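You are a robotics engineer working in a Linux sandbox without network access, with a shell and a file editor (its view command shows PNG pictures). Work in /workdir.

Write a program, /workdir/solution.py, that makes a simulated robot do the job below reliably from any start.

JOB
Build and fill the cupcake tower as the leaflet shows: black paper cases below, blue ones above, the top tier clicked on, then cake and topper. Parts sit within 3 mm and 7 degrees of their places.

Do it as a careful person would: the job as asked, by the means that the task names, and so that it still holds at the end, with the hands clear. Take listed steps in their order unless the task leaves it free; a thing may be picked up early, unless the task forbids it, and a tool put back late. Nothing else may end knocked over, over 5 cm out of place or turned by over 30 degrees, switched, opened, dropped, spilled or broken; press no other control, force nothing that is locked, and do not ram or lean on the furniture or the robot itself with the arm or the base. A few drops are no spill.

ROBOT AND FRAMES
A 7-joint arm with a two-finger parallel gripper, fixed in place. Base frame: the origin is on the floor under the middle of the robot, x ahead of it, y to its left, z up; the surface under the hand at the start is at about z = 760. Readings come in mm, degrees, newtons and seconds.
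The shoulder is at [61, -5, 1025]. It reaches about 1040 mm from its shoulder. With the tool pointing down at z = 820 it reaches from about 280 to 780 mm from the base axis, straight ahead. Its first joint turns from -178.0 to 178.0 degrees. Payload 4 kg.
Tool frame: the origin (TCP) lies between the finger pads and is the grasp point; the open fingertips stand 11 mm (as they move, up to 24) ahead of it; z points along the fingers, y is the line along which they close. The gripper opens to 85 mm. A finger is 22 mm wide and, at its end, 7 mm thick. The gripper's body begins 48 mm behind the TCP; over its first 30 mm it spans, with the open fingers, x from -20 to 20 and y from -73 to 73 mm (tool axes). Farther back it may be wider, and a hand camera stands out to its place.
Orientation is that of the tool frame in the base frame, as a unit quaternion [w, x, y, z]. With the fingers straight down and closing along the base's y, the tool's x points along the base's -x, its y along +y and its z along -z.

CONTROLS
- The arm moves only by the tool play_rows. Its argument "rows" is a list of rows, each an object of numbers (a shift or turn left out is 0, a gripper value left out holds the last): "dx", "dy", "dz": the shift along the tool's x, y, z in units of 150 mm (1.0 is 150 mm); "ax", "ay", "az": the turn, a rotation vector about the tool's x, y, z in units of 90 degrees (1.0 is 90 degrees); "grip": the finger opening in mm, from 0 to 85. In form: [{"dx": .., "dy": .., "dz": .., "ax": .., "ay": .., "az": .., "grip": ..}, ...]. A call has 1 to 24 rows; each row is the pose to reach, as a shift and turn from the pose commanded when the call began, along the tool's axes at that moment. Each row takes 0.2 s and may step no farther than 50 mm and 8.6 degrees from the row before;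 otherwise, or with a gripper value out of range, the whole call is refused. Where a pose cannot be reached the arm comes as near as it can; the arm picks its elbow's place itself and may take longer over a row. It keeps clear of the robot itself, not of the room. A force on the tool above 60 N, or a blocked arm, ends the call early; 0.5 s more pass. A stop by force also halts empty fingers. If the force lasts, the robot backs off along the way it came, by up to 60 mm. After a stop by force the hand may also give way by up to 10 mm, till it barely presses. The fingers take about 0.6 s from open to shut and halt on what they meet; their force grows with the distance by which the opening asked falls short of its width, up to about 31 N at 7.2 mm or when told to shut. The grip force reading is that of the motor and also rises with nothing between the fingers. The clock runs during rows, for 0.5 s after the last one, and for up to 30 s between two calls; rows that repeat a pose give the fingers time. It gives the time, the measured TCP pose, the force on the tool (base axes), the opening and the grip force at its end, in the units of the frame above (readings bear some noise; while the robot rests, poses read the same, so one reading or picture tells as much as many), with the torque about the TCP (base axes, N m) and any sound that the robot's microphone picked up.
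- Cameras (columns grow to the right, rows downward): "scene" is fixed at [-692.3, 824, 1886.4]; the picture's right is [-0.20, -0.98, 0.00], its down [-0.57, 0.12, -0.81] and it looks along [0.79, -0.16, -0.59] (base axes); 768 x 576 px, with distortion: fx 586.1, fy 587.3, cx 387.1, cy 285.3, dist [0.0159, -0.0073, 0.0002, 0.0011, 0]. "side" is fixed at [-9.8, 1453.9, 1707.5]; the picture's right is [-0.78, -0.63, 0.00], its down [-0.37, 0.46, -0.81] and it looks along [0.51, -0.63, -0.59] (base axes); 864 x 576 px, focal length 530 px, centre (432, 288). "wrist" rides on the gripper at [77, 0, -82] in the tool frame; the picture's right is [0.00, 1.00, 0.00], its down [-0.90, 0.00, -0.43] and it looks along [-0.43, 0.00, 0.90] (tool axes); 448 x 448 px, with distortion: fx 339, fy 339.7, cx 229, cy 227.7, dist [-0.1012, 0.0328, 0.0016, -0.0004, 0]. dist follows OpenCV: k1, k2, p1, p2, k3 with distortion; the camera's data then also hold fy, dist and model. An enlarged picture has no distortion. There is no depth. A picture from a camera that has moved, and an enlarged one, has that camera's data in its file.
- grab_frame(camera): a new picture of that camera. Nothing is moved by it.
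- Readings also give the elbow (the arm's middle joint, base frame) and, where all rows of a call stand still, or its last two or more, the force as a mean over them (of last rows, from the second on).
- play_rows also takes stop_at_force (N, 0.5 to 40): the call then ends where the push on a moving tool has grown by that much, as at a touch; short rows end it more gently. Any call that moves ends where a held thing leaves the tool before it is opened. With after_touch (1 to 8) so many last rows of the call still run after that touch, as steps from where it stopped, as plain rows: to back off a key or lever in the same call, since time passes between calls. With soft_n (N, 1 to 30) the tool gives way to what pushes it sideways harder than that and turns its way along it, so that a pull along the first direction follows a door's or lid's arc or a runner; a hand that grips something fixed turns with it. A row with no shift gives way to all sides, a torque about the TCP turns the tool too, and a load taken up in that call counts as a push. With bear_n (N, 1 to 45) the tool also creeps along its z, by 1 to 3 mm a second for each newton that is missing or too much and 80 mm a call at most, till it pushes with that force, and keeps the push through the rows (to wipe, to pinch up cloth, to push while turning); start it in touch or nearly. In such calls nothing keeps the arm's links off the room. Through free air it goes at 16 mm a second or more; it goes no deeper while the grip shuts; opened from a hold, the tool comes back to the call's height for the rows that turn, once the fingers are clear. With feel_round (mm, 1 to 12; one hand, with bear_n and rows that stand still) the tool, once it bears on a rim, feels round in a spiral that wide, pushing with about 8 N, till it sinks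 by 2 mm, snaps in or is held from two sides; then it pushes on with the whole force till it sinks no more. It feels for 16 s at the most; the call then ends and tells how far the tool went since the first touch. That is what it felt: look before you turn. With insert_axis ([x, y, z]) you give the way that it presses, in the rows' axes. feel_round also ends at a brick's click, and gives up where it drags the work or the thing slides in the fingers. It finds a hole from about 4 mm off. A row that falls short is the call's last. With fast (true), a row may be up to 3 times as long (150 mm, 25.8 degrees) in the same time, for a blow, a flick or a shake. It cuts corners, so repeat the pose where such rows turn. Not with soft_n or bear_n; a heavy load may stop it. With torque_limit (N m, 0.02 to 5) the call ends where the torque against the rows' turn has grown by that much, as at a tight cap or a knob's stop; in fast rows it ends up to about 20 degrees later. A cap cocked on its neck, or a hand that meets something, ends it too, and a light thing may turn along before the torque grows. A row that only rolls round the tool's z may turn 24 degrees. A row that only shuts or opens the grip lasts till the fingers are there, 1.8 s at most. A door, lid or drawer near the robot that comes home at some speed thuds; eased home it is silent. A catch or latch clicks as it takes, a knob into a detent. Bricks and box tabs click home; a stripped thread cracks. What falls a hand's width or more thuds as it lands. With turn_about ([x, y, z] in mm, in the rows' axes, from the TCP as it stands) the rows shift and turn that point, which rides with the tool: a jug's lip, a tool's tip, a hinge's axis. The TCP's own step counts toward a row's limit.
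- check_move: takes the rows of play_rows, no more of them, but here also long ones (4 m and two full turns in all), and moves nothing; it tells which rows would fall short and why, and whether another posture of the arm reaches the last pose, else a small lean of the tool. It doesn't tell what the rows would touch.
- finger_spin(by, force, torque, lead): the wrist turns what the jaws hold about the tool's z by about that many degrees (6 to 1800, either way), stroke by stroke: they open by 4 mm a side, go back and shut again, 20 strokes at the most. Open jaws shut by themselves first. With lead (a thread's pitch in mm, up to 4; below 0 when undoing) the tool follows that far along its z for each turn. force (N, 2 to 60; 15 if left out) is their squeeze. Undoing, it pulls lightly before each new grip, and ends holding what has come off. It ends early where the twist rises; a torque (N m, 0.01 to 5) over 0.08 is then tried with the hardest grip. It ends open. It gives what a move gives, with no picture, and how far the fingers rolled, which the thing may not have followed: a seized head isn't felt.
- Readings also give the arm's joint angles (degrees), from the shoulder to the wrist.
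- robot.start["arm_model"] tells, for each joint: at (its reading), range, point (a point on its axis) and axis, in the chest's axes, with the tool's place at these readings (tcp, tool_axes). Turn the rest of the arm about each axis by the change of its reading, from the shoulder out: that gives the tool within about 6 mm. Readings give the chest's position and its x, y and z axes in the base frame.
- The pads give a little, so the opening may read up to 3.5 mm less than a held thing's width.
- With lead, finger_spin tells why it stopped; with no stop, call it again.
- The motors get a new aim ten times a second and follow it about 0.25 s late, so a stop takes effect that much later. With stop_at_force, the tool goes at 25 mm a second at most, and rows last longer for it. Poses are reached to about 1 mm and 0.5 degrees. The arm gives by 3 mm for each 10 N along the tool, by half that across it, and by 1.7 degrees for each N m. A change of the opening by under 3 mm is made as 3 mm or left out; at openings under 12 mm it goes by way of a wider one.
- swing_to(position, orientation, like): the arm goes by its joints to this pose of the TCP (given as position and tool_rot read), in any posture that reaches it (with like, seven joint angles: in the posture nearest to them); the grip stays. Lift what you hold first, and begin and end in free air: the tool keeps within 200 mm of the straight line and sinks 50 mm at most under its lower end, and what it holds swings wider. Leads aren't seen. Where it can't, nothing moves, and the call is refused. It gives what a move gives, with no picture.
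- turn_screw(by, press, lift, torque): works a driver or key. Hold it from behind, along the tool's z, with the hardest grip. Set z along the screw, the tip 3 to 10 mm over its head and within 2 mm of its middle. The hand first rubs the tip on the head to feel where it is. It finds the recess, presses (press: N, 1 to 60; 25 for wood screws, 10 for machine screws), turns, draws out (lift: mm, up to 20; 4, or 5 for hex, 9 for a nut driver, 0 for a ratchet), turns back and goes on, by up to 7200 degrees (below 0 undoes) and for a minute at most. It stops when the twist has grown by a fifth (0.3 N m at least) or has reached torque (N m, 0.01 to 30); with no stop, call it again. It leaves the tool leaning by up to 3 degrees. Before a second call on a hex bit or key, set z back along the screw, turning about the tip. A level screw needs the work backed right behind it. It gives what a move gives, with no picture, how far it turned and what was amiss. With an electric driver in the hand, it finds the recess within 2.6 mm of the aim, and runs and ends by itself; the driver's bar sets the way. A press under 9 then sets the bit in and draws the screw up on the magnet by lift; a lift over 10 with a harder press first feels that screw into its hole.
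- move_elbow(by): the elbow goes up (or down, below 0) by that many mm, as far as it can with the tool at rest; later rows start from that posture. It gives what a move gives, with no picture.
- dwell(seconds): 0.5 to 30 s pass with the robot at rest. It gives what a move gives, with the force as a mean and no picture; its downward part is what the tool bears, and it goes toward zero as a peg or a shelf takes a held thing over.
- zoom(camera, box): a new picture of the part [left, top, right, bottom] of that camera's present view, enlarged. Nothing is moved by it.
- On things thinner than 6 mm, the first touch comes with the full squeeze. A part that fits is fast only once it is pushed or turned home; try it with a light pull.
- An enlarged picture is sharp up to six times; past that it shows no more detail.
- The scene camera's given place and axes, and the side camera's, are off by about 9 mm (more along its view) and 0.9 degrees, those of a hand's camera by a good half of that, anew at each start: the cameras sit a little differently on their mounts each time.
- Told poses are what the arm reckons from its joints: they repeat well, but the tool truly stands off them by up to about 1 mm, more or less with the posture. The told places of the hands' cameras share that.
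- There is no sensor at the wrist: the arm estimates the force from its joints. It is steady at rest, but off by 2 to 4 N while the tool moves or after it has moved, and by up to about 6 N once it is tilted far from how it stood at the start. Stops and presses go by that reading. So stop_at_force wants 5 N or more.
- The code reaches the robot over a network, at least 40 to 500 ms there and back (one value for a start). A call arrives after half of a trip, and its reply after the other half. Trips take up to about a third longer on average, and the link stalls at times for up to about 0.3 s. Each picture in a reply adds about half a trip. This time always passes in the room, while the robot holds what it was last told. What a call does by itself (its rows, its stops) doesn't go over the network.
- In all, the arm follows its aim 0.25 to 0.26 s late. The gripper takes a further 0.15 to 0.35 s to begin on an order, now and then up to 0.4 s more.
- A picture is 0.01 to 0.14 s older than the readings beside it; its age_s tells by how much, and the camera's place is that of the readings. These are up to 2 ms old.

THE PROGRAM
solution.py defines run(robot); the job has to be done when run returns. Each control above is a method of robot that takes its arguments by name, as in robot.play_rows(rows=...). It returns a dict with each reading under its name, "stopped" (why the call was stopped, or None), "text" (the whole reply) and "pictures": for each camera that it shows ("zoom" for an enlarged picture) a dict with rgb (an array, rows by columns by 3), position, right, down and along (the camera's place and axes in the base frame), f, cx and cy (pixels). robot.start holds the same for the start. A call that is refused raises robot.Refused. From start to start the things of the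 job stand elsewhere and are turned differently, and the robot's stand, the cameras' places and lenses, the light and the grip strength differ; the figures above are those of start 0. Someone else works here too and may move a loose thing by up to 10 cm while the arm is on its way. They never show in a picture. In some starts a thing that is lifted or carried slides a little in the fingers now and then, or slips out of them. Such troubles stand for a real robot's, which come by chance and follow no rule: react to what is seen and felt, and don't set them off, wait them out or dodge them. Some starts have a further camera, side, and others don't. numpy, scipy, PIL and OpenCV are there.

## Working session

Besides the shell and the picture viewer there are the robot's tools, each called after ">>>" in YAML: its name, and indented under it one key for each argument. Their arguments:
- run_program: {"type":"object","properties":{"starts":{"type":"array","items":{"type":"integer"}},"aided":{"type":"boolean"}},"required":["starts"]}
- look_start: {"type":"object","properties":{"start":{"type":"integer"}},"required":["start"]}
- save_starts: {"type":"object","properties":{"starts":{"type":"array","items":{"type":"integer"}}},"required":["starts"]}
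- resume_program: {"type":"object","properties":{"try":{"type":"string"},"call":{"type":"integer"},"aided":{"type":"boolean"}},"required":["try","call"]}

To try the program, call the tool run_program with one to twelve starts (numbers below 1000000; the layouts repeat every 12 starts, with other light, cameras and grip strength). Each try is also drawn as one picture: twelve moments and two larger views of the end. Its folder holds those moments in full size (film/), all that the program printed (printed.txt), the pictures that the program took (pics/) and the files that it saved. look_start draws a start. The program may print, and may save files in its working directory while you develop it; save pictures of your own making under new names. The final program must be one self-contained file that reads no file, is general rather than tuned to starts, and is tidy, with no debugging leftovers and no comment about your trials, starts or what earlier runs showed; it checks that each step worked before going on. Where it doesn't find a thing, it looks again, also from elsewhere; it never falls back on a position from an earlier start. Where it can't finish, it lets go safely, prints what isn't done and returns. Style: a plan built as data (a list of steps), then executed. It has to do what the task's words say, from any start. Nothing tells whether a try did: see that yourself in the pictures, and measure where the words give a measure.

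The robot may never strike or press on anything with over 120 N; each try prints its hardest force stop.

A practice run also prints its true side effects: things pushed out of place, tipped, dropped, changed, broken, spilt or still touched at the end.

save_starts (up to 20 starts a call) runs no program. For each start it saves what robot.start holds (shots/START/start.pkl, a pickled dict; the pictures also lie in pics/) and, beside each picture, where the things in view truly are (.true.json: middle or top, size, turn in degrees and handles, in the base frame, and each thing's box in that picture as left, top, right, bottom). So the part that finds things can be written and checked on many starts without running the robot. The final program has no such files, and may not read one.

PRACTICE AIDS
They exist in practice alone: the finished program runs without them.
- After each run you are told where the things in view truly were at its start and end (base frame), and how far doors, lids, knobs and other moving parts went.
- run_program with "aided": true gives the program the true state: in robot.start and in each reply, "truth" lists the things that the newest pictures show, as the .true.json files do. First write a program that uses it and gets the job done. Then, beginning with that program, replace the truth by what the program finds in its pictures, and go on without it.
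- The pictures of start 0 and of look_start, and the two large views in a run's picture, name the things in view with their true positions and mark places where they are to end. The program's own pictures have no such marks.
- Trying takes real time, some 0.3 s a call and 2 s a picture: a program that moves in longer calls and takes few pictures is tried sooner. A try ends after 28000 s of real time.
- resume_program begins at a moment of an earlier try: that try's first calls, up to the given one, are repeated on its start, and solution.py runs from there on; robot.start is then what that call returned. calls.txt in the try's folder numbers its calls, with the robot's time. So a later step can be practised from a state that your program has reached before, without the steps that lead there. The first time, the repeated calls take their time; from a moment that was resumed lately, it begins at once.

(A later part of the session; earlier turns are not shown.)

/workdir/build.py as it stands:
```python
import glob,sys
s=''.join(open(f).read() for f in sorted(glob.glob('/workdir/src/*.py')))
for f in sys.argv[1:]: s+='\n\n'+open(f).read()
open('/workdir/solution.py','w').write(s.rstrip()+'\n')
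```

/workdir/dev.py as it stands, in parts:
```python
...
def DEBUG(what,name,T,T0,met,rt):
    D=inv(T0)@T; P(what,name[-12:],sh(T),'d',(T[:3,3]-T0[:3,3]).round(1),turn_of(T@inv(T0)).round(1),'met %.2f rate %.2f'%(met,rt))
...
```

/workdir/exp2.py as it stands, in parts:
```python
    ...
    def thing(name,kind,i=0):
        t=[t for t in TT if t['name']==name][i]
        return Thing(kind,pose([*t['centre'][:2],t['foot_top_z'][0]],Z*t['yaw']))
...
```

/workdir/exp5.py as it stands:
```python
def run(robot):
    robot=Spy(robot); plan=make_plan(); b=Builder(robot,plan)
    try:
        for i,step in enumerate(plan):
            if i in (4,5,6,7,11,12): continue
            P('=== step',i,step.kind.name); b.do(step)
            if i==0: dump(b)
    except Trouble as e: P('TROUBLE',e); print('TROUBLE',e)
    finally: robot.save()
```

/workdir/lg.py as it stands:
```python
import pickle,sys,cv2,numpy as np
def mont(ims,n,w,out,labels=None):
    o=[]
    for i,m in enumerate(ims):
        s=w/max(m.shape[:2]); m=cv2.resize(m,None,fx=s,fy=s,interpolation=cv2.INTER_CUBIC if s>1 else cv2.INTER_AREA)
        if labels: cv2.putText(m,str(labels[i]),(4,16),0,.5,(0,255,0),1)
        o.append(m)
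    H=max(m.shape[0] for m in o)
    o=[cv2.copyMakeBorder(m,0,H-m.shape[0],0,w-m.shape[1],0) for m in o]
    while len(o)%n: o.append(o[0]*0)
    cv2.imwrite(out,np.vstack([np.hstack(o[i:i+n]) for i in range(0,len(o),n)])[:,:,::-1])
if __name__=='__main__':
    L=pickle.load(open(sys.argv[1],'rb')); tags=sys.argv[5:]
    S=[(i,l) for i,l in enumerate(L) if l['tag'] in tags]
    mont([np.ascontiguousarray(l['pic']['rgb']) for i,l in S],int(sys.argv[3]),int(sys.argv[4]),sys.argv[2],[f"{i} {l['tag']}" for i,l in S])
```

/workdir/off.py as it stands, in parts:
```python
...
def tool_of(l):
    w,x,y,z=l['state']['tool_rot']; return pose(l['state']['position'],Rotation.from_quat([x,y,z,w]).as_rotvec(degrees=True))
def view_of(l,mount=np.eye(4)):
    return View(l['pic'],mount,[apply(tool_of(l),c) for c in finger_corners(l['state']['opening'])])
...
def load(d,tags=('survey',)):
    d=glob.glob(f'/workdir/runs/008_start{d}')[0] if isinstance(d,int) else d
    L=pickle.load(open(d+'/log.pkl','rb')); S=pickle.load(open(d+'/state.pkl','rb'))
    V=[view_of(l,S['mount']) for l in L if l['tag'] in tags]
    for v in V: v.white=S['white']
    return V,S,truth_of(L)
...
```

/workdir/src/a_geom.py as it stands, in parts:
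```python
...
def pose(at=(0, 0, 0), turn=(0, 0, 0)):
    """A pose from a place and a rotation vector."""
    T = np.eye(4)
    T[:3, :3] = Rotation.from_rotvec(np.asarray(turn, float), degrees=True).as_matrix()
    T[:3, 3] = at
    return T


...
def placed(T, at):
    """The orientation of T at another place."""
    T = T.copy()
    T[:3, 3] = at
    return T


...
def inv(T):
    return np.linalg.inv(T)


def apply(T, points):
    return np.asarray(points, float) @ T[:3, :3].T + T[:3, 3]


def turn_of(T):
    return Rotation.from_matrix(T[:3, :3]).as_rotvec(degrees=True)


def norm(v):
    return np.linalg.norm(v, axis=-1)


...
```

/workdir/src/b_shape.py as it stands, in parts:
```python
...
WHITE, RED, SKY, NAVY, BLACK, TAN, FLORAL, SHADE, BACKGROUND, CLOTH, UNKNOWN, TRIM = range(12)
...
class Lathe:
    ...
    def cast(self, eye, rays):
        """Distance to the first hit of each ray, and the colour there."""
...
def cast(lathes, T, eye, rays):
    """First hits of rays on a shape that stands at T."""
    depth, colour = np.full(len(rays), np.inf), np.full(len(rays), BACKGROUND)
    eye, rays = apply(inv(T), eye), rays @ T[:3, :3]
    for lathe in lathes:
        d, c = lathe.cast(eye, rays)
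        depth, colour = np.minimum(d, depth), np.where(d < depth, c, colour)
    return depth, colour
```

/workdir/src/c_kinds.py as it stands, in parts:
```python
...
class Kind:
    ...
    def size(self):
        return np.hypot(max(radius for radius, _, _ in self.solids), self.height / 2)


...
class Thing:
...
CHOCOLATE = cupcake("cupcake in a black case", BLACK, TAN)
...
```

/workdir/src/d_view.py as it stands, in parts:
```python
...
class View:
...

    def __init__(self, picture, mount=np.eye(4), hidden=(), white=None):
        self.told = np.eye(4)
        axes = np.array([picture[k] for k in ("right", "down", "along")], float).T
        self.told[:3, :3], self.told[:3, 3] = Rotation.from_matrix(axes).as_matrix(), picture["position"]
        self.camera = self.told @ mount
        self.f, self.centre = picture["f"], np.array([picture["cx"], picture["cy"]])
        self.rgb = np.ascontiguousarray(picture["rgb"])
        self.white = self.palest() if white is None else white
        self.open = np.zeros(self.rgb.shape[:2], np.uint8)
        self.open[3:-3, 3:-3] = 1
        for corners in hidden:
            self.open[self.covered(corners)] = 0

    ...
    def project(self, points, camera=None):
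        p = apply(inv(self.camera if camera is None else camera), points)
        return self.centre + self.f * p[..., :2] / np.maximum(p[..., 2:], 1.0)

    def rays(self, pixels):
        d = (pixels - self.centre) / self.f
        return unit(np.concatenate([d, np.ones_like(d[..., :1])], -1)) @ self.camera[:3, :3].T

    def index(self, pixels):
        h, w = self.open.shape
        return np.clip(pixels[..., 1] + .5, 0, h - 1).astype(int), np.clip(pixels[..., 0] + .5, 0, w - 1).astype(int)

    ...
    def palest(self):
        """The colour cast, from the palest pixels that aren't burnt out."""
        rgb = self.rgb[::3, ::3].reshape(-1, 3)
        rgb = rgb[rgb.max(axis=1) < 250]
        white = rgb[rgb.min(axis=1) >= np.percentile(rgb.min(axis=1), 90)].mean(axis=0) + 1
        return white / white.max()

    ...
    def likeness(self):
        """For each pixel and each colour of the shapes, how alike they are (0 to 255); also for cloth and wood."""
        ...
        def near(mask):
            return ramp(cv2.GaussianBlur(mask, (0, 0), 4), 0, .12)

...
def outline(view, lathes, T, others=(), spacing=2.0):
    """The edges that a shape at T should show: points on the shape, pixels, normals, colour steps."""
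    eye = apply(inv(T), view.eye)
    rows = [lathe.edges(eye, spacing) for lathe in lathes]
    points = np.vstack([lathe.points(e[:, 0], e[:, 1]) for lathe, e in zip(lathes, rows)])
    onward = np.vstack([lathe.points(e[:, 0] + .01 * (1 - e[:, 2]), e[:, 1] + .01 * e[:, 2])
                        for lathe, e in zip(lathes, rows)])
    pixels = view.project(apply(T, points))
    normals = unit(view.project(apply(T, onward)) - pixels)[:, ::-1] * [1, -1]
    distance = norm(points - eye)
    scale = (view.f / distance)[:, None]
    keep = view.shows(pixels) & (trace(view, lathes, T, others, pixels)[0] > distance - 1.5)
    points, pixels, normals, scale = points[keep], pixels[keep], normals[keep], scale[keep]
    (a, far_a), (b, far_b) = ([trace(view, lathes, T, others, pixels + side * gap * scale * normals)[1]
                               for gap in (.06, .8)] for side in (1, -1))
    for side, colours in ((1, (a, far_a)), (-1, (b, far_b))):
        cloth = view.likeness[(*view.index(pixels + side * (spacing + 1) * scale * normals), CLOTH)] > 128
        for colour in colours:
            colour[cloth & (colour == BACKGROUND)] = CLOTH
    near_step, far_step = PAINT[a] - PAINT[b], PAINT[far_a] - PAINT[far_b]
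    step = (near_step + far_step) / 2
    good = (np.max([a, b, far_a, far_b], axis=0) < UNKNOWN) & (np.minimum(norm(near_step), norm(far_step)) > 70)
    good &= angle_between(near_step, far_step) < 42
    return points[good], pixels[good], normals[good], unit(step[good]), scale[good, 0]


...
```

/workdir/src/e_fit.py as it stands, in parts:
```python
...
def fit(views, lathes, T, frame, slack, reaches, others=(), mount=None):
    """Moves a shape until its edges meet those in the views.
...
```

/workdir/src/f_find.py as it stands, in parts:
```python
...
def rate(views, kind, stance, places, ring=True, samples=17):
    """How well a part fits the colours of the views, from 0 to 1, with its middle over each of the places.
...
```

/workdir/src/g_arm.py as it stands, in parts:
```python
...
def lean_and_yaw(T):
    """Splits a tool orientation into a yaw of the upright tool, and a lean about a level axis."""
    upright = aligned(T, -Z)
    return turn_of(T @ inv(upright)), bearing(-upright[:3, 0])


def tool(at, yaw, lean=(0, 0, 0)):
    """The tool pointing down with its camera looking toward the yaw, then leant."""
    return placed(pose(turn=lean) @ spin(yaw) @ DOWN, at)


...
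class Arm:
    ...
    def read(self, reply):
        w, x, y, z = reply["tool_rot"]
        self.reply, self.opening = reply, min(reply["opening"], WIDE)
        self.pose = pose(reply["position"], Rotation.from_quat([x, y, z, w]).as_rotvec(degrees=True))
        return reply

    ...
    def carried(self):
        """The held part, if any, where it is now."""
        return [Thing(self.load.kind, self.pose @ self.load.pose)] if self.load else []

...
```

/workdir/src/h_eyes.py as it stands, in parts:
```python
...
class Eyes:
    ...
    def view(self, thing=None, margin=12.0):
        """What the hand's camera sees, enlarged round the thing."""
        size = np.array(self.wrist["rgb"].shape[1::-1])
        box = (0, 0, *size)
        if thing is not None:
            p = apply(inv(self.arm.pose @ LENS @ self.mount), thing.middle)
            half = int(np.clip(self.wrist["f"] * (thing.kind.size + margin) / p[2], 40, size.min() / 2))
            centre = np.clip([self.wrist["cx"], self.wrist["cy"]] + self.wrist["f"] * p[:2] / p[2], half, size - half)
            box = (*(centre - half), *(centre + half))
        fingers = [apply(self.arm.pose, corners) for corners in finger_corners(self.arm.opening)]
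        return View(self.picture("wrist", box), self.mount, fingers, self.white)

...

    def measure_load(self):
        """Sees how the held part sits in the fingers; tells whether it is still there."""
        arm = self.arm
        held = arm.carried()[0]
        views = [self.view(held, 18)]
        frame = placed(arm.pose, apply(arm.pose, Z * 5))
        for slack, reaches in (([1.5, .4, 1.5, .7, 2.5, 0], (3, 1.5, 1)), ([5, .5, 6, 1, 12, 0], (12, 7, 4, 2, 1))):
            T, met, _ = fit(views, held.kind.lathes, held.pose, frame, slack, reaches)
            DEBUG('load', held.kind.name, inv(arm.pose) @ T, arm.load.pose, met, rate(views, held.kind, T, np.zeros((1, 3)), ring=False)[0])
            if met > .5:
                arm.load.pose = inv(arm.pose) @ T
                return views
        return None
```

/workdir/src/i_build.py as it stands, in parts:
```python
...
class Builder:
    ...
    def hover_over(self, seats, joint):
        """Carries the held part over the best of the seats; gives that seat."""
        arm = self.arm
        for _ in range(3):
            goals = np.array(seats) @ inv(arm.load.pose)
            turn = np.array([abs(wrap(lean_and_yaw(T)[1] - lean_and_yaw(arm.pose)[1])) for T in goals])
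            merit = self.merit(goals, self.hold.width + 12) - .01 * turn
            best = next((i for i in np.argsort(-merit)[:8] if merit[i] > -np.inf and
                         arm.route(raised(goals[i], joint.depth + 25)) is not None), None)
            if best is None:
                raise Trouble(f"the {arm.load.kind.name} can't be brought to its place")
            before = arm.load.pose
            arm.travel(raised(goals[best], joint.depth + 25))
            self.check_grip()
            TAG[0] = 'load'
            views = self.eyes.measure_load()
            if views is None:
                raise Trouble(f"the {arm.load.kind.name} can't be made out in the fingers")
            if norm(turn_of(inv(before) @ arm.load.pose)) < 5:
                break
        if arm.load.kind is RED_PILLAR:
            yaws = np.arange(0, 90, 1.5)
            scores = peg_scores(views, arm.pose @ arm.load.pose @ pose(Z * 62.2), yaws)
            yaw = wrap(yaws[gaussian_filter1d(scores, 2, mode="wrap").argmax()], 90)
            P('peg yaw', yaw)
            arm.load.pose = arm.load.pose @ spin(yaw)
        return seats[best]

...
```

View /tmp/m.png

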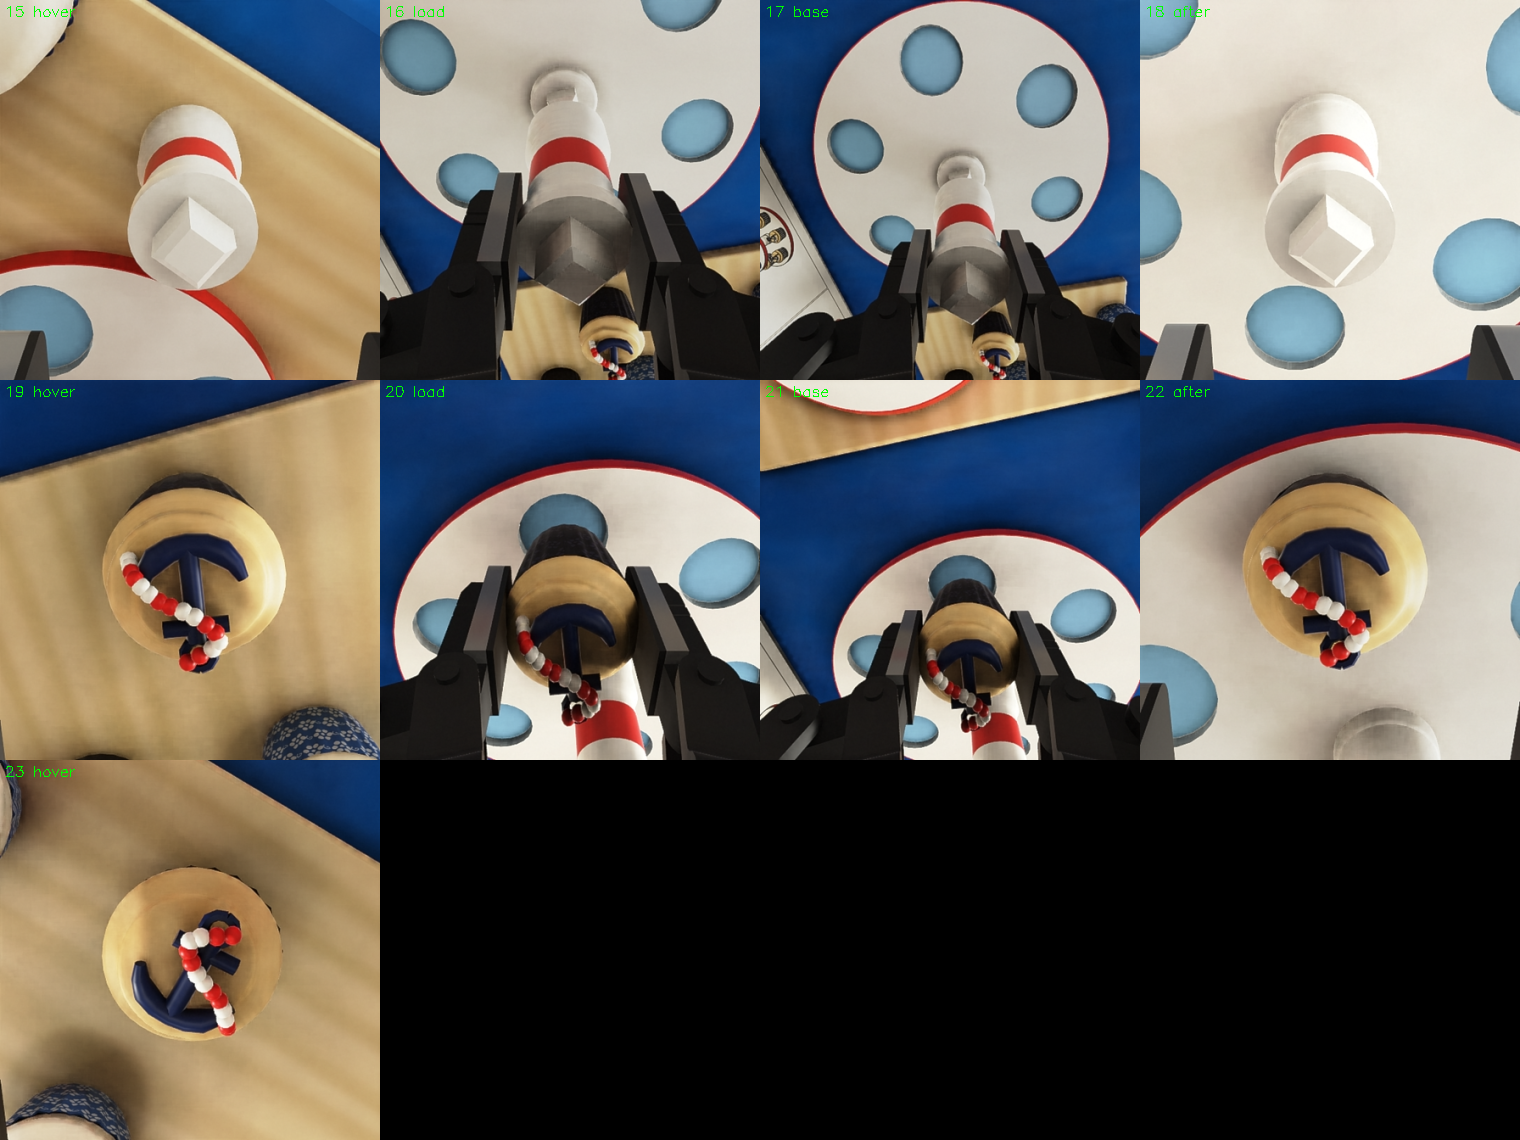

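```bash
cd /workdir && cat > o10.py <<'E'
from off import *
d='runs/010_start24'
L=pickle.load(open(d+'/log.pkl','rb')); S=pickle.load(open(d+'/state.pkl','rb'))
ims=[]
def draw2(v,t,k=2):
    m=cv2.resize(v.rgb,None,fx=k,fy=k,interpolation=cv2.INTER_CUBIC)
    for p in outline(v,t.kind.lathes,t.pose,spacing=1.5)[1]: cv2.circle(m,(int((p[0]+.5)*k),int((p[1]+.5)*k)),1,(0,255,0),-1)
    c=v.project(t.middle)*k; h=int(v.f*36/norm(t.middle-v.eye)*k)
    return np.ascontiguousarray(m[max(int(c[1])-h,0):int(c[1])+h,max(int(c[0])-h,0):int(c[0])+h])
for i,T in ((19,pose((296.8,603.1,769))),(22,pose((480.2,420,783.2))),(23,pose((271.6,704.9,769)))):
    v=view_of(L[i],S['mount']); v.white=S['white']; ims.append(draw2(v,Thing(CHOCOLATE,T))); print(v.rgb.shape,v.f)
T=inv(tool((297.0,602.3,805.7),lean_and_yaw(tool_of(L[19]))[1]))@pose((296.8,602.6,769))
v=view_of(L[20],S['mount']); v.white=S['white']; ims.append(draw2(v,Thing(CHOCOLATE,tool_of(L[20])@T)))
mont(ims,2,700,'/tmp/m.png')
E
python3 o10.py
```

```text
(448, 448, 3) 793.3
(448, 448, 3) 803.0
(448, 448, 3) 793.7
```

View /tmp/m.png

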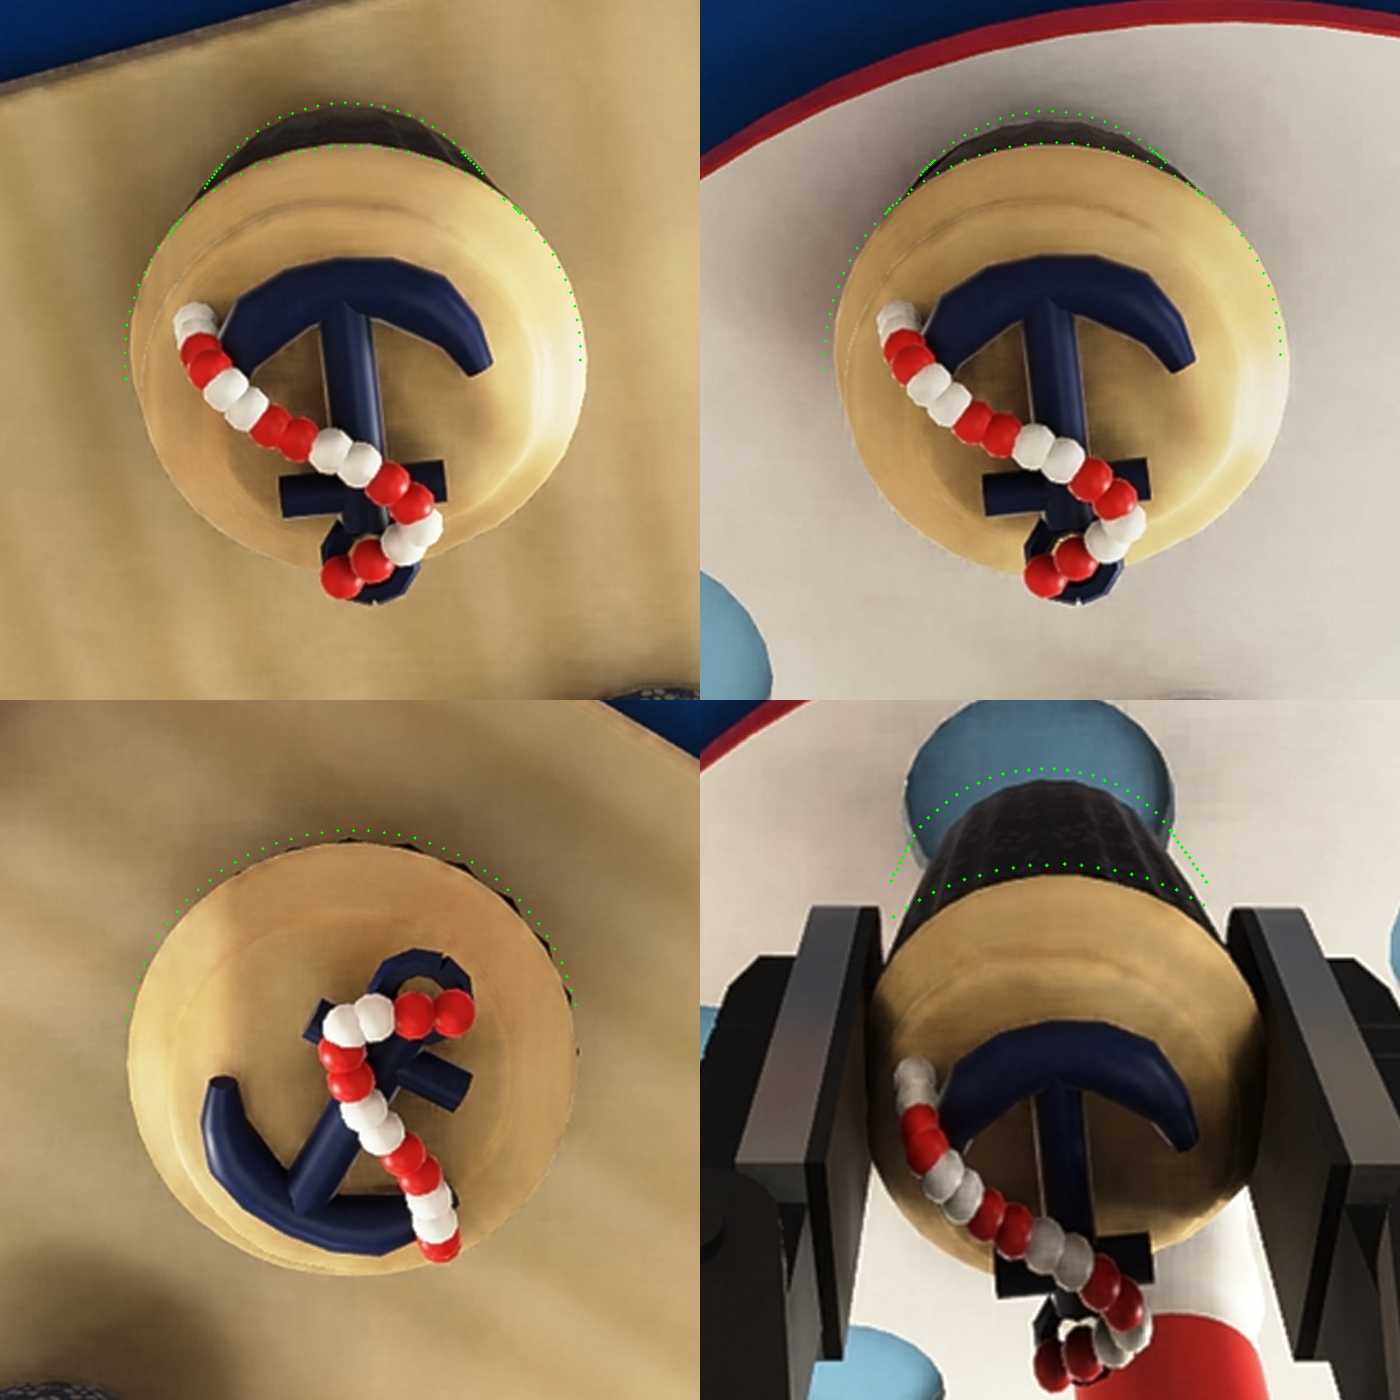

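```bash
cd /workdir
cat > o11.py <<'E'
from off import *
import off
d='runs/010_start24'
L=pickle.load(open(d+'/log.pkl','rb')); S=pickle.load(open(d+'/state.pkl','rb'))
ims=[]
for i,T in ((19,pose((296.6,603.2,769))),(22,pose((480.2,420,783.2))),(23,pose((271.2,703.6,769)))):
    v=view_of(L[i],S['mount']); v.white=S['white']
    ys,xs=np.mgrid[0:448:4,0:448:4]; px=np.stack([xs,ys],-1).reshape(-1,2).astype(float)
    c=cast(CHOCOLATE.lathes,T,v.eye,v.rays(px))[1]
    for k in np.unique(c): print(i,k,(c==k).sum(),(v.likeness[(*v.index(px[c==k]),k)]/255).mean().round(2))
    ims+=[v.rgb]+[np.dstack([v.likeness[...,k]]*3) for k in (TAN,TRIM,BLACK)]
mont(ims,4,300,'/tmp/m.png')
E
python3 o11.py
```

```text
19 4 136 0.84
19 5 523 0.92
19 8 9649 0.94
19 10 1564 0.44
19 11 672 0.2
22 4 88 0.87
22 5 472 0.96
22 8 9669 0.23
22 10 1605 0.79
22 11 710 0.19
23 5 259 1.0
23 8 9960 0.93
23 10 1572 0.19
23 11 753 0.18
```

View /tmp/m.png

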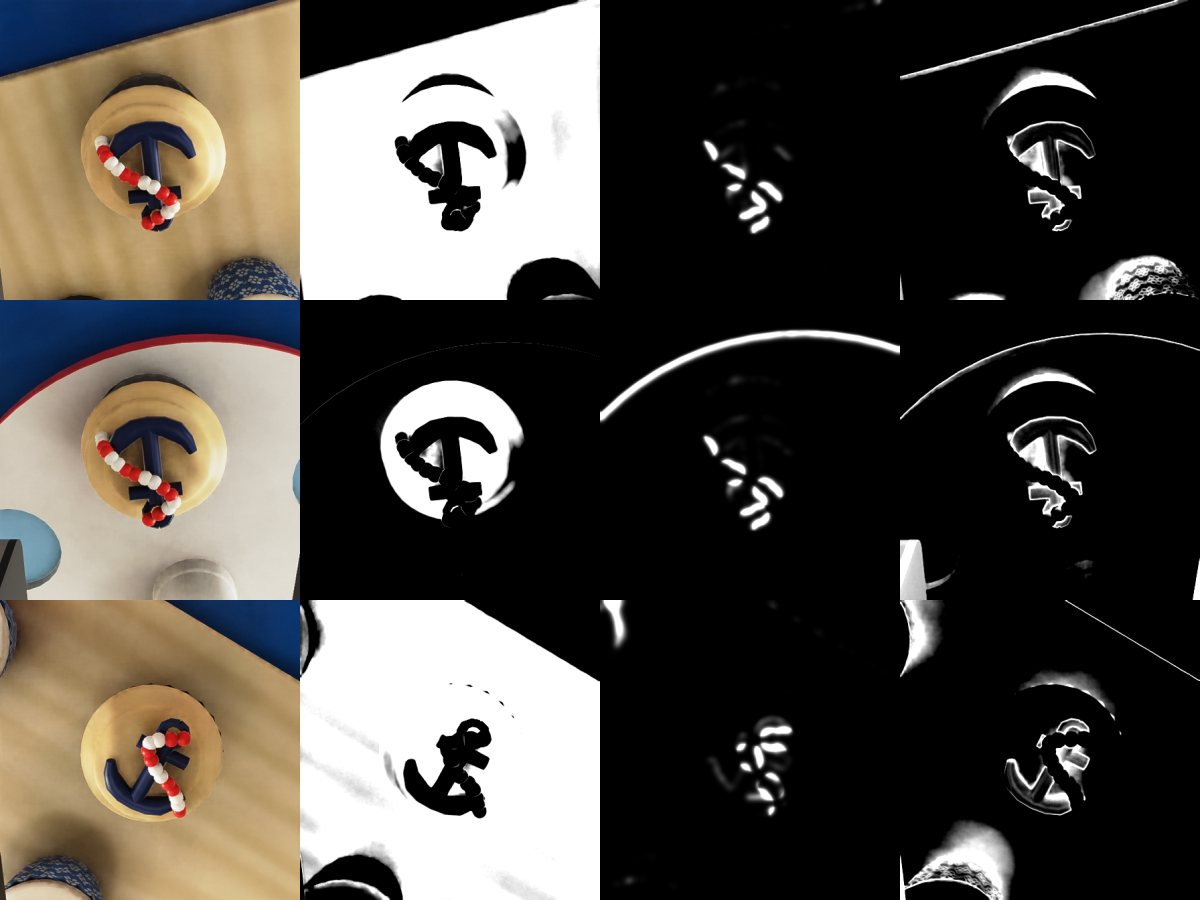

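```bash
cd /workdir && python3 - <<'E'
import re
def sub(f,a,b):
    s=open(f).read(); assert a in s,(f,a); open(f,'w').write(s.replace(a,b))
sub('src/b_shape.py',"    eye, rays = apply(inv(T), eye), rays @ T[:3, :3]\n","    eye, rays = apply(inv(T), eye), rays @ inv(T)[:3, :3].T\n")
sub('src/d_view.py',"    distance = norm(points - eye)\n","    distance = norm(apply(T, points) - view.eye)\n")
sub('src/d_view.py',"hidden=(), white=None):","hidden=(), white=None, blur=4.0):")
sub('src/d_view.py',"        self.white = self.palest() if white is None else white\n","        self.white, self.blur = self.palest() if white is None else white, blur\n")
sub('src/d_view.py',"cv2.GaussianBlur(mask, (0, 0), 4)","cv2.GaussianBlur(mask, (0, 0), self.blur)")
sub('src/h_eyes.py',"        box = (0, 0, *size)\n","        box, blur = (0, 0, *size), 4.0\n")
sub('src/h_eyes.py',"            box = (*(centre - half), *(centre + half))\n","            box, blur = (*(centre - half), *(centre + half)), 2.3 * size[0] / (thing.kind.size + margin)\n")
sub('src/h_eyes.py',"self.mount, fingers, self.white)","self.mount, fingers, self.white, blur)")
E
cat > o12.py <<'E'
from off import *
d='runs/010_start24'
L=pickle.load(open(d+'/log.pkl','rb')); S=pickle.load(open(d+'/state.pkl','rb'))
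T=inv(tool((297.0,602.3,805.7),lean_and_yaw(tool_of(L[19]))[1]))@pose((296.6,603.2,769))
T[1,3]=0
v=view_of(L[20],S['mount']); v.white=S['white']; A=tool_of(L[20])
for sy in (1,.9,.87,.84,.81,.78):
  for sx in (1,1.04,):
    Q=A@np.diag([sx,sy,1,1])@T
    F,met,_=fit([v],CHOCOLATE.lathes,Q,placed(A,apply(A,Z*5)),[1.5,.4,1.5,.7,2.5,0],(3,1.5,1))
    R=inv(A)@F@inv(Q)@A@T
    print(sy,sx,met,R[:3,3].round(2),turn_of(R@inv(T)).round(1),T[:3,3].round(2))
E
python3 o12.py
```

```text
1 1 0.6825396825396826 [-2.45 -0.2  36.73] [ 0.1 -0.9 -0. ] [-0.98  0.   36.7 ]
1 1.04 0.7142857142857143 [-2.9  -0.19 36.43] [ 0.1 -0.6  0. ] [-0.98  0.   36.7 ]
0.9 1 0.9333333333333333 [-2.19  0.75 36.8 ] [-0.5 -0.7  0. ] [-0.98  0.   36.7 ]
0.9 1.04 0.9452054794520548 [-2.5   0.76 36.35] [-0.5 -0.4 -0. ] [-0.98  0.   36.7 ]
0.87 1 0.9605263157894737 [-1.61  0.68 36.14] [-0.5 -0.6  0. ] [-0.98  0.   36.7 ]
0.87 1.04 1.0 [-2.01  0.53 35.75] [-0.4 -0.4 -0. ] [-0.98  0.   36.7 ]
0.84 1 0.8461538461538461 [-1.41  0.32 35.98] [-0.3 -0.6 -0. ] [-0.98  0.   36.7 ]
0.84 1.04 0.8441558441558441 [-1.74  0.26 35.58] [-0.3 -0.3  0. ] [-0.98  0.   36.7 ]
0.81 1 0.9113924050632911 [-1.12  0.26 35.93] [-0.3 -0.4 -0. ] [-0.98  0.   36.7 ]
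0.81 1.04 0.8607594936708861 [-1.44  0.25 35.58] [-0.3 -0.1 -0. ] [-0.98  0.   36.7 ]
0.78 1 0.6666666666666666 [-0.78  0.13 36.  ] [-0.2 -0.  -0. ] [-0.98  0.   36.7 ]
0.78 1.04 0.5555555555555556 [-1.15  0.07 35.74] [-0.2  0.3  0. ] [-0.98  0.   36.7 ]
```

```bash
cd /workdir && cat > ed.py <<'E'
def sub(f,a,b):
    f='/workdir/src/'+f if '/' not in f else f
    s=open(f).read(); assert s.count(a)==1,(f,a,s.count(a)); open(f,'w').write(s.replace(a,b))
E
python3 - <<'E'
from ed import sub
s=open('src/h_eyes.py').read()
i=s.index('    def measure_load')
s=s[:i]+'''    def measure_load(self, squash):
        """Sees how the held part, which may be squashed, sits in the fingers; gives the view, or None if it isn't there."""
        arm = self.arm
        held = arm.carried()[0]
        views = [self.view(held, 18)]
        frame = placed(arm.pose, apply(arm.pose, Z * 5))
        squashed = arm.pose @ np.diag([1, squash, 1, 1]) @ arm.load.pose
        for slack, reaches in (([1.5, .4, 1.5, .7, 2.5, 0], (3, 1.5, 1)), ([5, .5, 6, 1, 12, 0], (12, 7, 4, 2, 1))):
            T, met, _ = fit(views, held.kind.lathes, squashed, frame, slack, reaches)
            T = inv(arm.pose) @ T @ inv(squashed) @ held.pose
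            DEBUG('load', held.kind.name, T, arm.load.pose, met, 0)
            if met > .5:
                arm.load.pose = T
                return views
        return None
'''
open('src/h_eyes.py','w').write(s)
sub('i_build.py',"self.eyes.measure_load()","self.eyes.measure_load(min((arm.opening + 1) / self.hold.width, 1) if self.hold.squeeze else 1)")
E
python3 build.py dev.py exp5.py
```

```text
(no output)
```

>>> run_program:
  starts: [24]
  aided: true

```text
start 24: the program ran to its end; ended at 452 s after 214 calls; force stops 0; side effects: none; picture: runs/011_start24/film.png
truly, at the start (base frame, mm): bottom tier middle [424.0, 473.0, 784.0], turned -43.0 degrees; mini chocolate cupcake middle [163.0, 811.0, 793.0], turned -79.0 degrees; mini chocolate cupcake middle [272.0, 705.0, 793.0], turned -42.0 degrees; mini chocolate cupcake middle [119.0, 661.0, 793.0], turned -17.0 degrees; mini chocolate cupcake middle [297.0, 603.0, 793.0], turned 36.0 degrees; mini chocolate cupcake middle [26.0, 704.0, 793.0], turned 47.0 degrees; mini chocolate cupcake middle [166.0, 596.0, 793.0], turned -34.0 degrees; mini vanilla cupcake middle [217.0, 758.0, 793.0], turned -67.0 degrees; mini vanilla cupcake middle [110.0, 756.0, 793.0], turned -30.0 degrees; mini vanilla cupcake middle [219.0, 650.0, 793.0], turned -63.0 degrees; mini vanilla cupcake middle [196.0, 523.0, 793.0], turned 65.0 degrees; red banded pillar middle [537.0, 206.0, 806.0], turned 37.0 degrees; blue banded pillar middle [409.0, 278.0, 795.0], turned 32.0 degrees; middle tier middle [605.0, 307.0, 787.0], turned -46.0 degrees; little iced cake middle [583.0, 139.0, 791.0], turned 9.0 degrees; life ring topper middle [654.0, 94.0, 804.0], turned -46.0 degrees
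truly, at the end (base frame, mm): bottom tier middle [424.0, 473.0, 784.0], turned -43.0 degrees; mini chocolate cupcake middle [163.0, 811.0, 793.0], turned -79.0 degrees; mini chocolate cupcake middle [497.0, 496.0, 807.0], turned -55.0 degrees; mini chocolate cupcake middle [119.0, 661.0, 793.0], turned -17.0 degrees; mini chocolate cupcake middle [480.0, 422.0, 807.0], turned 39.0 degrees; mini chocolate cupcake middle [26.0, 704.0, 793.0], turned 47.0 degrees; mini chocolate cupcake middle [166.0, 596.0, 793.0], turned -34.0 degrees; mini vanilla cupcake middle [217.0, 758.0, 793.0], turned -67.0 degrees; mini vanilla cupcake middle [110.0, 756.0, 793.0], turned -30.0 degrees; mini vanilla cupcake middle [477.0, 476.0, 887.0], turned -124.0 degrees; mini vanilla cupcake middle [422.0, 526.0, 887.0], turned 66.0 degrees; red banded pillar middle [425.0, 473.0, 833.0], turned 47.0 degrees; blue banded pillar middle [425.0, 473.0, 917.0], turned 44.0 degrees; middle tier middle [425.0, 473.0, 876.0], turned -42.0 degrees; little iced cake middle [425.0, 473.0, 986.0], turned 17.0 degrees; life ring topper middle [653.0, 95.0, 804.0], turned -46.0 degrees
TROUBLE the topper is no longer where it was
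```

```bash
cd /workdir/runs/011_start24 && cut -c1-230 log.txt | sed -n '/=== step 3/,$p' | grep -v ' pic ' | awk '/^  #/ && !/stop_at|bear|g=|click|stopped/ {next} {print}' | sed -E "s/ j \[[^]]*\]//; s/\['mean force[^]]*\]'\]//"
```

```text
=== step 3 cupcake in a black case
  #73 play 4 g=65.0  184.0 [269.7, 689.5, 879.7] F [0.8, -0.3, 1.3] o 64.6 0.1  
measure a black case [270.8 703.9 769.1] y-0.0 t0.1 d [-0.3 -1.5 -0.1] [-0.1  0.  -0. ] met 1.00 rate 0.85
  #76 play 4  {'stop_at_force': 8} 189.2 [271.2, 702.6, 805.2] F [-0.6, -0.8, 2.2] o 64.6 0.1  
  #79 play 4 g=36.0  194.0 [271.0, 703.2, 806.0] F [0.7, 0.3, 3.0] o 37.8 3.7  
load a black case [-5.5 -0.1 36.4] y75.7 t171.1 d [ 0.3  0.1 -0. ] [-0.   1.1 -0. ] met 0.97 rate 0.00
measure bottom tier [423.7 472.6 760.4] y-42.3 t0.1 d [0. 0. 0.] [0. 0. 0.] met 0.00 rate 0.00
  #87 play 1  {'stop_at_force': 6} 207.1 [495.9, 495.6, 819.9] F [1.0, -0.4, 1.6] o 37.8 3.5  
short -0.441330748667383
  #88 play 4 g=57.0  209.2 [496.1, 494.8, 820.0] F [0.7, -0.6, 1.0] o 57.3 0.0  
measure a black case [496.3 495.8 782.9] y-12.3 t0.1 d [ 0.2  0.1 -0.6] [-0.1  0.2 -0. ] met 0.65 rate 0.86
=== step 8 middle tier
  #92 play 4 g=52.0  217.2 [604.8, 307.1, 879.3] F [-0.7, -0.6, 0.9] o 51.8 0.0  
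measure middle tier [605.7 306.4 769.2] y44.3 t0.1 d [ 0.4 -0.3 -0. ] [ 0.  -0.1  0.1] met 0.87 rate 0.97
  #95 play 4  {'stop_at_force': 8} 222.5 [605.5, 306.0, 806.3] F [0.6, -0.7, 2.0] o 51.8 0.2  
  #96 play 4 g=0.0  224.7 [605.5, 306.0, 806.3] F [0.7, -0.3, 2.1] o 31.7 32.4  
load middle tier [ 0.4 -0.3 36.7] y15.2 t179.7 d [-0.2 -0.2 -0.4] [ 0.2 -0.1  0. ] met 0.82 rate 0.00
measure bottom tier [424.3 472.6 760.4] y-42.1 t0.1 d [0.6 0.  0. ] [ 0.  -0.   0.2] met 0.81 rate 0.50
  #106 play 2  {'stop_at_force': 6} 240.2 [424.3, 472.0, 895.4] F [0.4, -0.6, 2.0] o 31.7 32.1  
short 0.5284628569263532
  #107 play 4 g=44.0  242.4 [424.1, 472.0, 894.2] F [0.6, -0.1, 1.7] o 43.5 0.2  
measure middle tier [424.3 472.5 858.3] y47.8 t0.1 d [ 0.2 -0.2  0.2] [ 0.  -0.1  0. ] met 0.85 rate 0.93
=== step 9 blue banded pillar
  #111 play 4 g=52.0  250.5 [409.3, 277.2, 899.0] F [0.8, 0.2, 1.1] o 51.5 0.1  
measure anded pillar [409.5 277.8 760.5] y-0.0 t0.0 d [-0.1  0.4  0.3] [ 0. -0.  0.] met 1.00 rate 0.97
  #114 play 4  {'stop_at_force': 8} 255.6 [409.5, 277.2, 823.9] F [0.4, -1.0, 1.1] o 51.5 0.0  
  #115 play 4 g=0.0  257.8 [409.6, 277.3, 824.5] F [0.3, -0.9, 1.7] o 31.7 32.8  
load anded pillar [-0.8  0.2 63.3] y60.3 t179.5 d [-0.5 -0.  -0.6] [ 0.1  0.1 -0. ] met 0.56 rate 0.00
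measure middle tier [424.1 472.3 858.2] y47.7 t0.1 d [-0.2 -0.2 -0.2] [ 0.  0. -0.] met 0.87 rate 0.74
  #122 play 2  {'stop_at_force': 6} 269.6 [423.9, 472.4, 957.9] F [0.8, -1.2, 1.7] o 31.7 32.8 stopped in row 2: the force on the tool changed by as much as was asked; the commanded pose now lies o
short 12.383141641982888
  #123 play 5  {'bear_n': 5, 'insert_axis': [-0.009871924765541629, -0.0015687167896670515, 0.999950040866571]} 271.6 [424.2, 472.5, 958.0] F [0.2, -0.2, 4.9] o 31.7 32.7  
twist 12.482745723192807 [0.0, -0.07, 0.16]
  #124 play 5  {'bear_n': 5, 'insert_axis': [-0.009871924765541629, -0.0015687167896670515, 0.999950040866571]} 273.6 [424.3, 472.7, 958.0] F [0.3, -1.4, 3.7] o 31.7 33.0  
twist 12.48284079637699 [0.04, -0.1, 0.16]
  #125 play 5  {'bear_n': 5, 'insert_axis': [-0.009871924765541629, -0.0015687167896670515, 0.999950040866571]} 275.6 [424.3, 472.6, 957.9] F [-0.9, -0.2, 4.9] o 31.7 32.8  
twist 12.383094920608755 [0.03, -0.23, 0.1]
  #126 play 5  {'bear_n': 5, 'insert_axis': [-0.009871924765541629, -0.0015687167896670515, 0.999950040866571]} 277.5 [424.4, 472.6, 957.8] F [0.0, -0.4, 3.7] o 31.7 33.5  
twist 12.28276726461172 [0.08, -0.42, 0.14]
  #127 play 5  {'bear_n': 5, 'insert_axis': [-0.009871924765541629, -0.0015687167896670515, 0.999950040866571]} 279.4 [424.9, 472.9, 957.4] F [0.6, -1.4, 3.6] o 31.7 32.8  
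twist 11.883072382973069 [0.21, -0.09, 0.19]
  #128 play 5  {'bear_n': 5, 'insert_axis': [-0.009871924765541629, -0.0015687167896670515, 0.999950040866571]} 281.4 [424.8, 472.7, 956.9] F [-0.1, 0.0, 5.4] o 31.7 33.1  
twist 11.383209666413563 [-0.01, 0.04, 0.19]
  #129 play 5  {'bear_n': 5, 'insert_axis': [-0.009871924765541629, -0.0015687167896670515, 0.999950040866571]} 283.4 [424.5, 473.0, 954.1] F [0.4, -0.2, 0.5] o 31.7 32.8  
twist 8.584514510839881 [0.06, -0.12, 0.21]
  #130 play 3  {'bear_n': 5, 'insert_axis': [-0.009871924765541629, -0.0015687167896670515, 0.999950040866571]} 284.9 [424.4, 473.0, 950.9] F [-0.3, -1.0, 0.9] o 31.7 32.5  ['mean force: [-0.2, -0.98
twist 5.384514510839836 [0.18, -0.21, 0.16]
  #131 play 3  {'bear_n': 5, 'insert_axis': [-0.009871924765541629, -0.0015687167896670515, 0.999950040866571]} 286.4 [424.5, 473.2, 947.0] F [0.0, -0.5, 1.1] o 31.7 32.7  ['mean force: [0.05, -0.52,
twist 1.4845145108398583 [0.19, -0.14, 0.1]
  #132 play 4 g=44.0  289.0 [424.5, 473.2, 946.9] F [0.2, -0.4, 1.1] o 44.2 0.0  
measure anded pillar [424.4 472.6 882.3] y-42.3 t0.2 d [0.4 0.3 0.2] [-0.2  0.1  0. ] met 1.00 rate 0.94
=== step 10 cupcake in a blue case
  #136 play 4 g=65.0  297.6 [194.5, 520.0, 880.8] F [0.4, -1.3, 2.3] o 65.3 0.0  
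measure  a blue case [195.8 522.6 769.2] y-0.0 t0.2 d [-1.  -0.6 -0.1] [-0.1  0.1  0. ] met 0.98 rate 0.72
  #139 play 4  {'stop_at_force': 8} 302.7 [195.9, 522.2, 804.6] F [-0.5, 0.6, 1.7] o 65.3 0.1  
  #140 play 4 g=36.0  304.9 [196.2, 522.3, 805.8] F [-0.1, 0.8, 3.7] o 37.8 3.5  
load  a blue case [ 0.3  0.2 36.6] y74.8 t179.7 d [ 0.1  0.2 -0.1] [ 0.1 -0.1 -0. ] met 1.00 rate 0.00
measure middle tier [424.9 472.9 858.3] y49.2 t0.2 d [0.7 0.6 0.1] [ 0.  -0.1  1.5] met 0.95 rate 0.72
  #147 play 1  {'stop_at_force': 6} 316.5 [420.6, 524.7, 900.0] F [0.4, -1.9, 1.7] o 37.8 3.2  
short 0.04755510184895684
  #148 play 4 g=57.0  318.8 [420.6, 524.8, 900.0] F [0.4, -1.6, 1.8] o 57.3 0.0  
measure  a blue case [421.7 525.9 863.2] y2.7 t0.9 d [ 0.7  1.  -0.1] [ 0.9 -0.   0. ] met 0.76 rate 0.88
=== step 13 cupcake in a blue case
  #153 play 4 g=65.0  329.0 [220.4, 641.1, 880.4] F [-1.0, -1.2, 2.2] o 65.3 0.0  
measure  a blue case [218.3 649.5 769.1] y0.0 t0.0 d [ 1.2 -4.7 -0.1] [-0. -0. -0.] met 1.00 rate 0.82
  #156 play 4 g=65.0  333.7 [218.0, 649.6, 879.1] F [1.0, -0.2, 0.9] o 65.3 0.0  
measure  a blue case [218.  649.1 769.1] y0.0 t0.0 d [-0.3 -0.4 -0.1] [0. 0. 0.] met 1.00 rate 0.78
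  #159 play 4  {'stop_at_force': 8} 339.0 [217.9, 648.6, 805.1] F [0.3, -0.5, 1.1] o 65.3 0.1  
  #160 play 4 g=36.0  341.3 [218.1, 648.9, 805.7] F [0.3, -0.7, 2.9] o 38.1 3.5  
load  a blue case [-0.1  0.  36.6] y75.1 t179.2 d [-0.   0.2  0.1] [ 0.1 -0.3  0. ] met 1.00 rate 0.00
measure middle tier [424.3 472.6 858.3] y49.2 t0.2 d [-0.6 -0.3 -0.1] [ 0.   0.  -0.1] met 0.94 rate 0.56
  #168 play 1  {'stop_at_force': 6} 356.8 [476.1, 475.9, 899.9] F [0.4, -0.3, 1.4] o 38.1 3.3  
short -0.14650471992251823
  #169 play 4 g=57.0  359.0 [475.8, 476.0, 899.0] F [0.1, 0.3, 0.8] o 57.3 0.1  
measure  a blue case [476.8 477.  863.7] y-57.3 t1.9 d [0.5 0.7 0.2] [ 1.8 -0.6  0. ] met 0.90 rate 0.82
=== step 14 top tier
  #173 play 4 g=33.0  368.0 [713.3, 187.7, 891.4] F [-0.5, -1.3, 1.4] o 33.3 0.0  
measure top tier [710.  186.8 769.3] y-0.0 t0.0 d [-0.3 -0.4  0.1] [ 0. -0. -0.] met 1.00 rate 1.02
  #176 play 4  {'stop_at_force': 8} 373.2 [709.5, 187.9, 816.1] F [0.8, -0.4, 1.5] o 33.3 0.1  
  #179 play 4 g=0.0  377.8 [709.9, 187.2, 815.9] F [0.5, 0.3, 1.2] o 12.8 32.9  
load top tier [ 0.1 -0.1 50.6] y15.1 t179.3 d [-0.  -0.1  4. ] [-0.   0.5  0. ] met 1.00 rate 0.00
measure middle tier [425.1 473.4 858.3] y48.6 t0.2 d [0.9 0.9 0. ] [ 0.   0.  -0.6] met 0.88 rate 0.17
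  #187 play 2  {'stop_at_force': 6} 393.8 [425.7, 473.3, 996.4] F [0.3, -0.9, 2.7] o 12.5 33.0 stopped in row 2: the force on the tool changed by as much as was asked; the commanded pose now lies o
short 1.5228619646358084
  #188 play 6  {'bear_n': 12} 396.0 [425.7, 473.8, 995.9] F [-0.2, -1.3, 12.0] o 12.5 32.4  
press 12 1.0218707299534344
  #189 play 6  {'bear_n': 20} 398.1 [426.2, 474.1, 992.7] F [-0.4, -2.2, 17.5] o 12.5 32.7  
press 20 -2.1773659627049256
  #190 play 6  {'bear_n': 30} 400.2 [425.5, 474.0, 987.5] F [-0.9, -2.6, 29.0] o 12.5 33.1  ['mean force: [-0.74, -2.45, 24.74]', 'heard: snap']
press 30 -7.375261253863755
  #191 play 4 g=25.0  403.2 [425.2, 473.6, 988.0] F [0.2, -1.0, 2.6] o 25.3 0.0  
measure top tier [424.7 473.2 944.3] y2.7 t0.1 d [ 0.1  0.4 -0. ] [-0.  0. -0.] met 0.85 rate 0.95
=== step 15 cake
  #196 play 4 g=75.0  415.0 [583.4, 140.7, 873.3] F [1.3, -0.9, 1.0] o 74.9 0.1  
measure cake [583.1 138.8 769.3] y-0.0 t0.3 d [0.4 1.7 0. ] [ 0.1 -0.3 -0. ] met 0.99 rate 0.93
  #199 play 4  {'stop_at_force': 8} 420.2 [582.6, 138.2, 799.4] F [-0.4, 0.0, 1.2] o 74.9 0.0  
  #200 play 4 g=45.0  422.6 [582.7, 138.1, 799.9] F [-0.6, -0.8, 2.3] o 46.4 3.9  
load cake [-0.7 -0.  30.2] y15.4 t179.7 d [-1.  -0.1 -0.4] [-0.1 -0.   0. ] met 0.79 rate 0.00
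measure top tier [424.8 473.3 944.3] y2.7 t0.1 d [ 0.1  0.1 -0. ] [-0.  0. -0.] met 0.94 rate 0.90
  #208 play 2  {'stop_at_force': 6} 438.7 [425.8, 473.8, 997.1] F [0.1, -1.1, -0.3] o 46.4 3.8 stopped in row 2: the force on the tool changed by as much as was asked; the commanded pose now lies o
short 2.5952366886961045
  #209 play 4 g=67.0  440.9 [425.3, 473.5, 997.9] F [0.4, -1.4, 1.1] o 67.2 0.1  
measure cake [425.2 473.3 964.7] y2.7 t0.7 d [0.4 0.  0.4] [ 0.3 -0.5  0. ] met 1.00 rate 1.00
=== step 16 topper
  #213 play 4 g=56.4  450.6 [639.4, 74.3, 913.5] F [0.4, -0.4, 0.7] o 56.3 0.0  
measure topper [652.3  95.  769. ] y134.3 t1.7 d [-1.4 -1.1 -1.1] [-2.  -0.5  0.4] met 0.82 rate 0.00
TROUBLE the topper is no longer where it was
```

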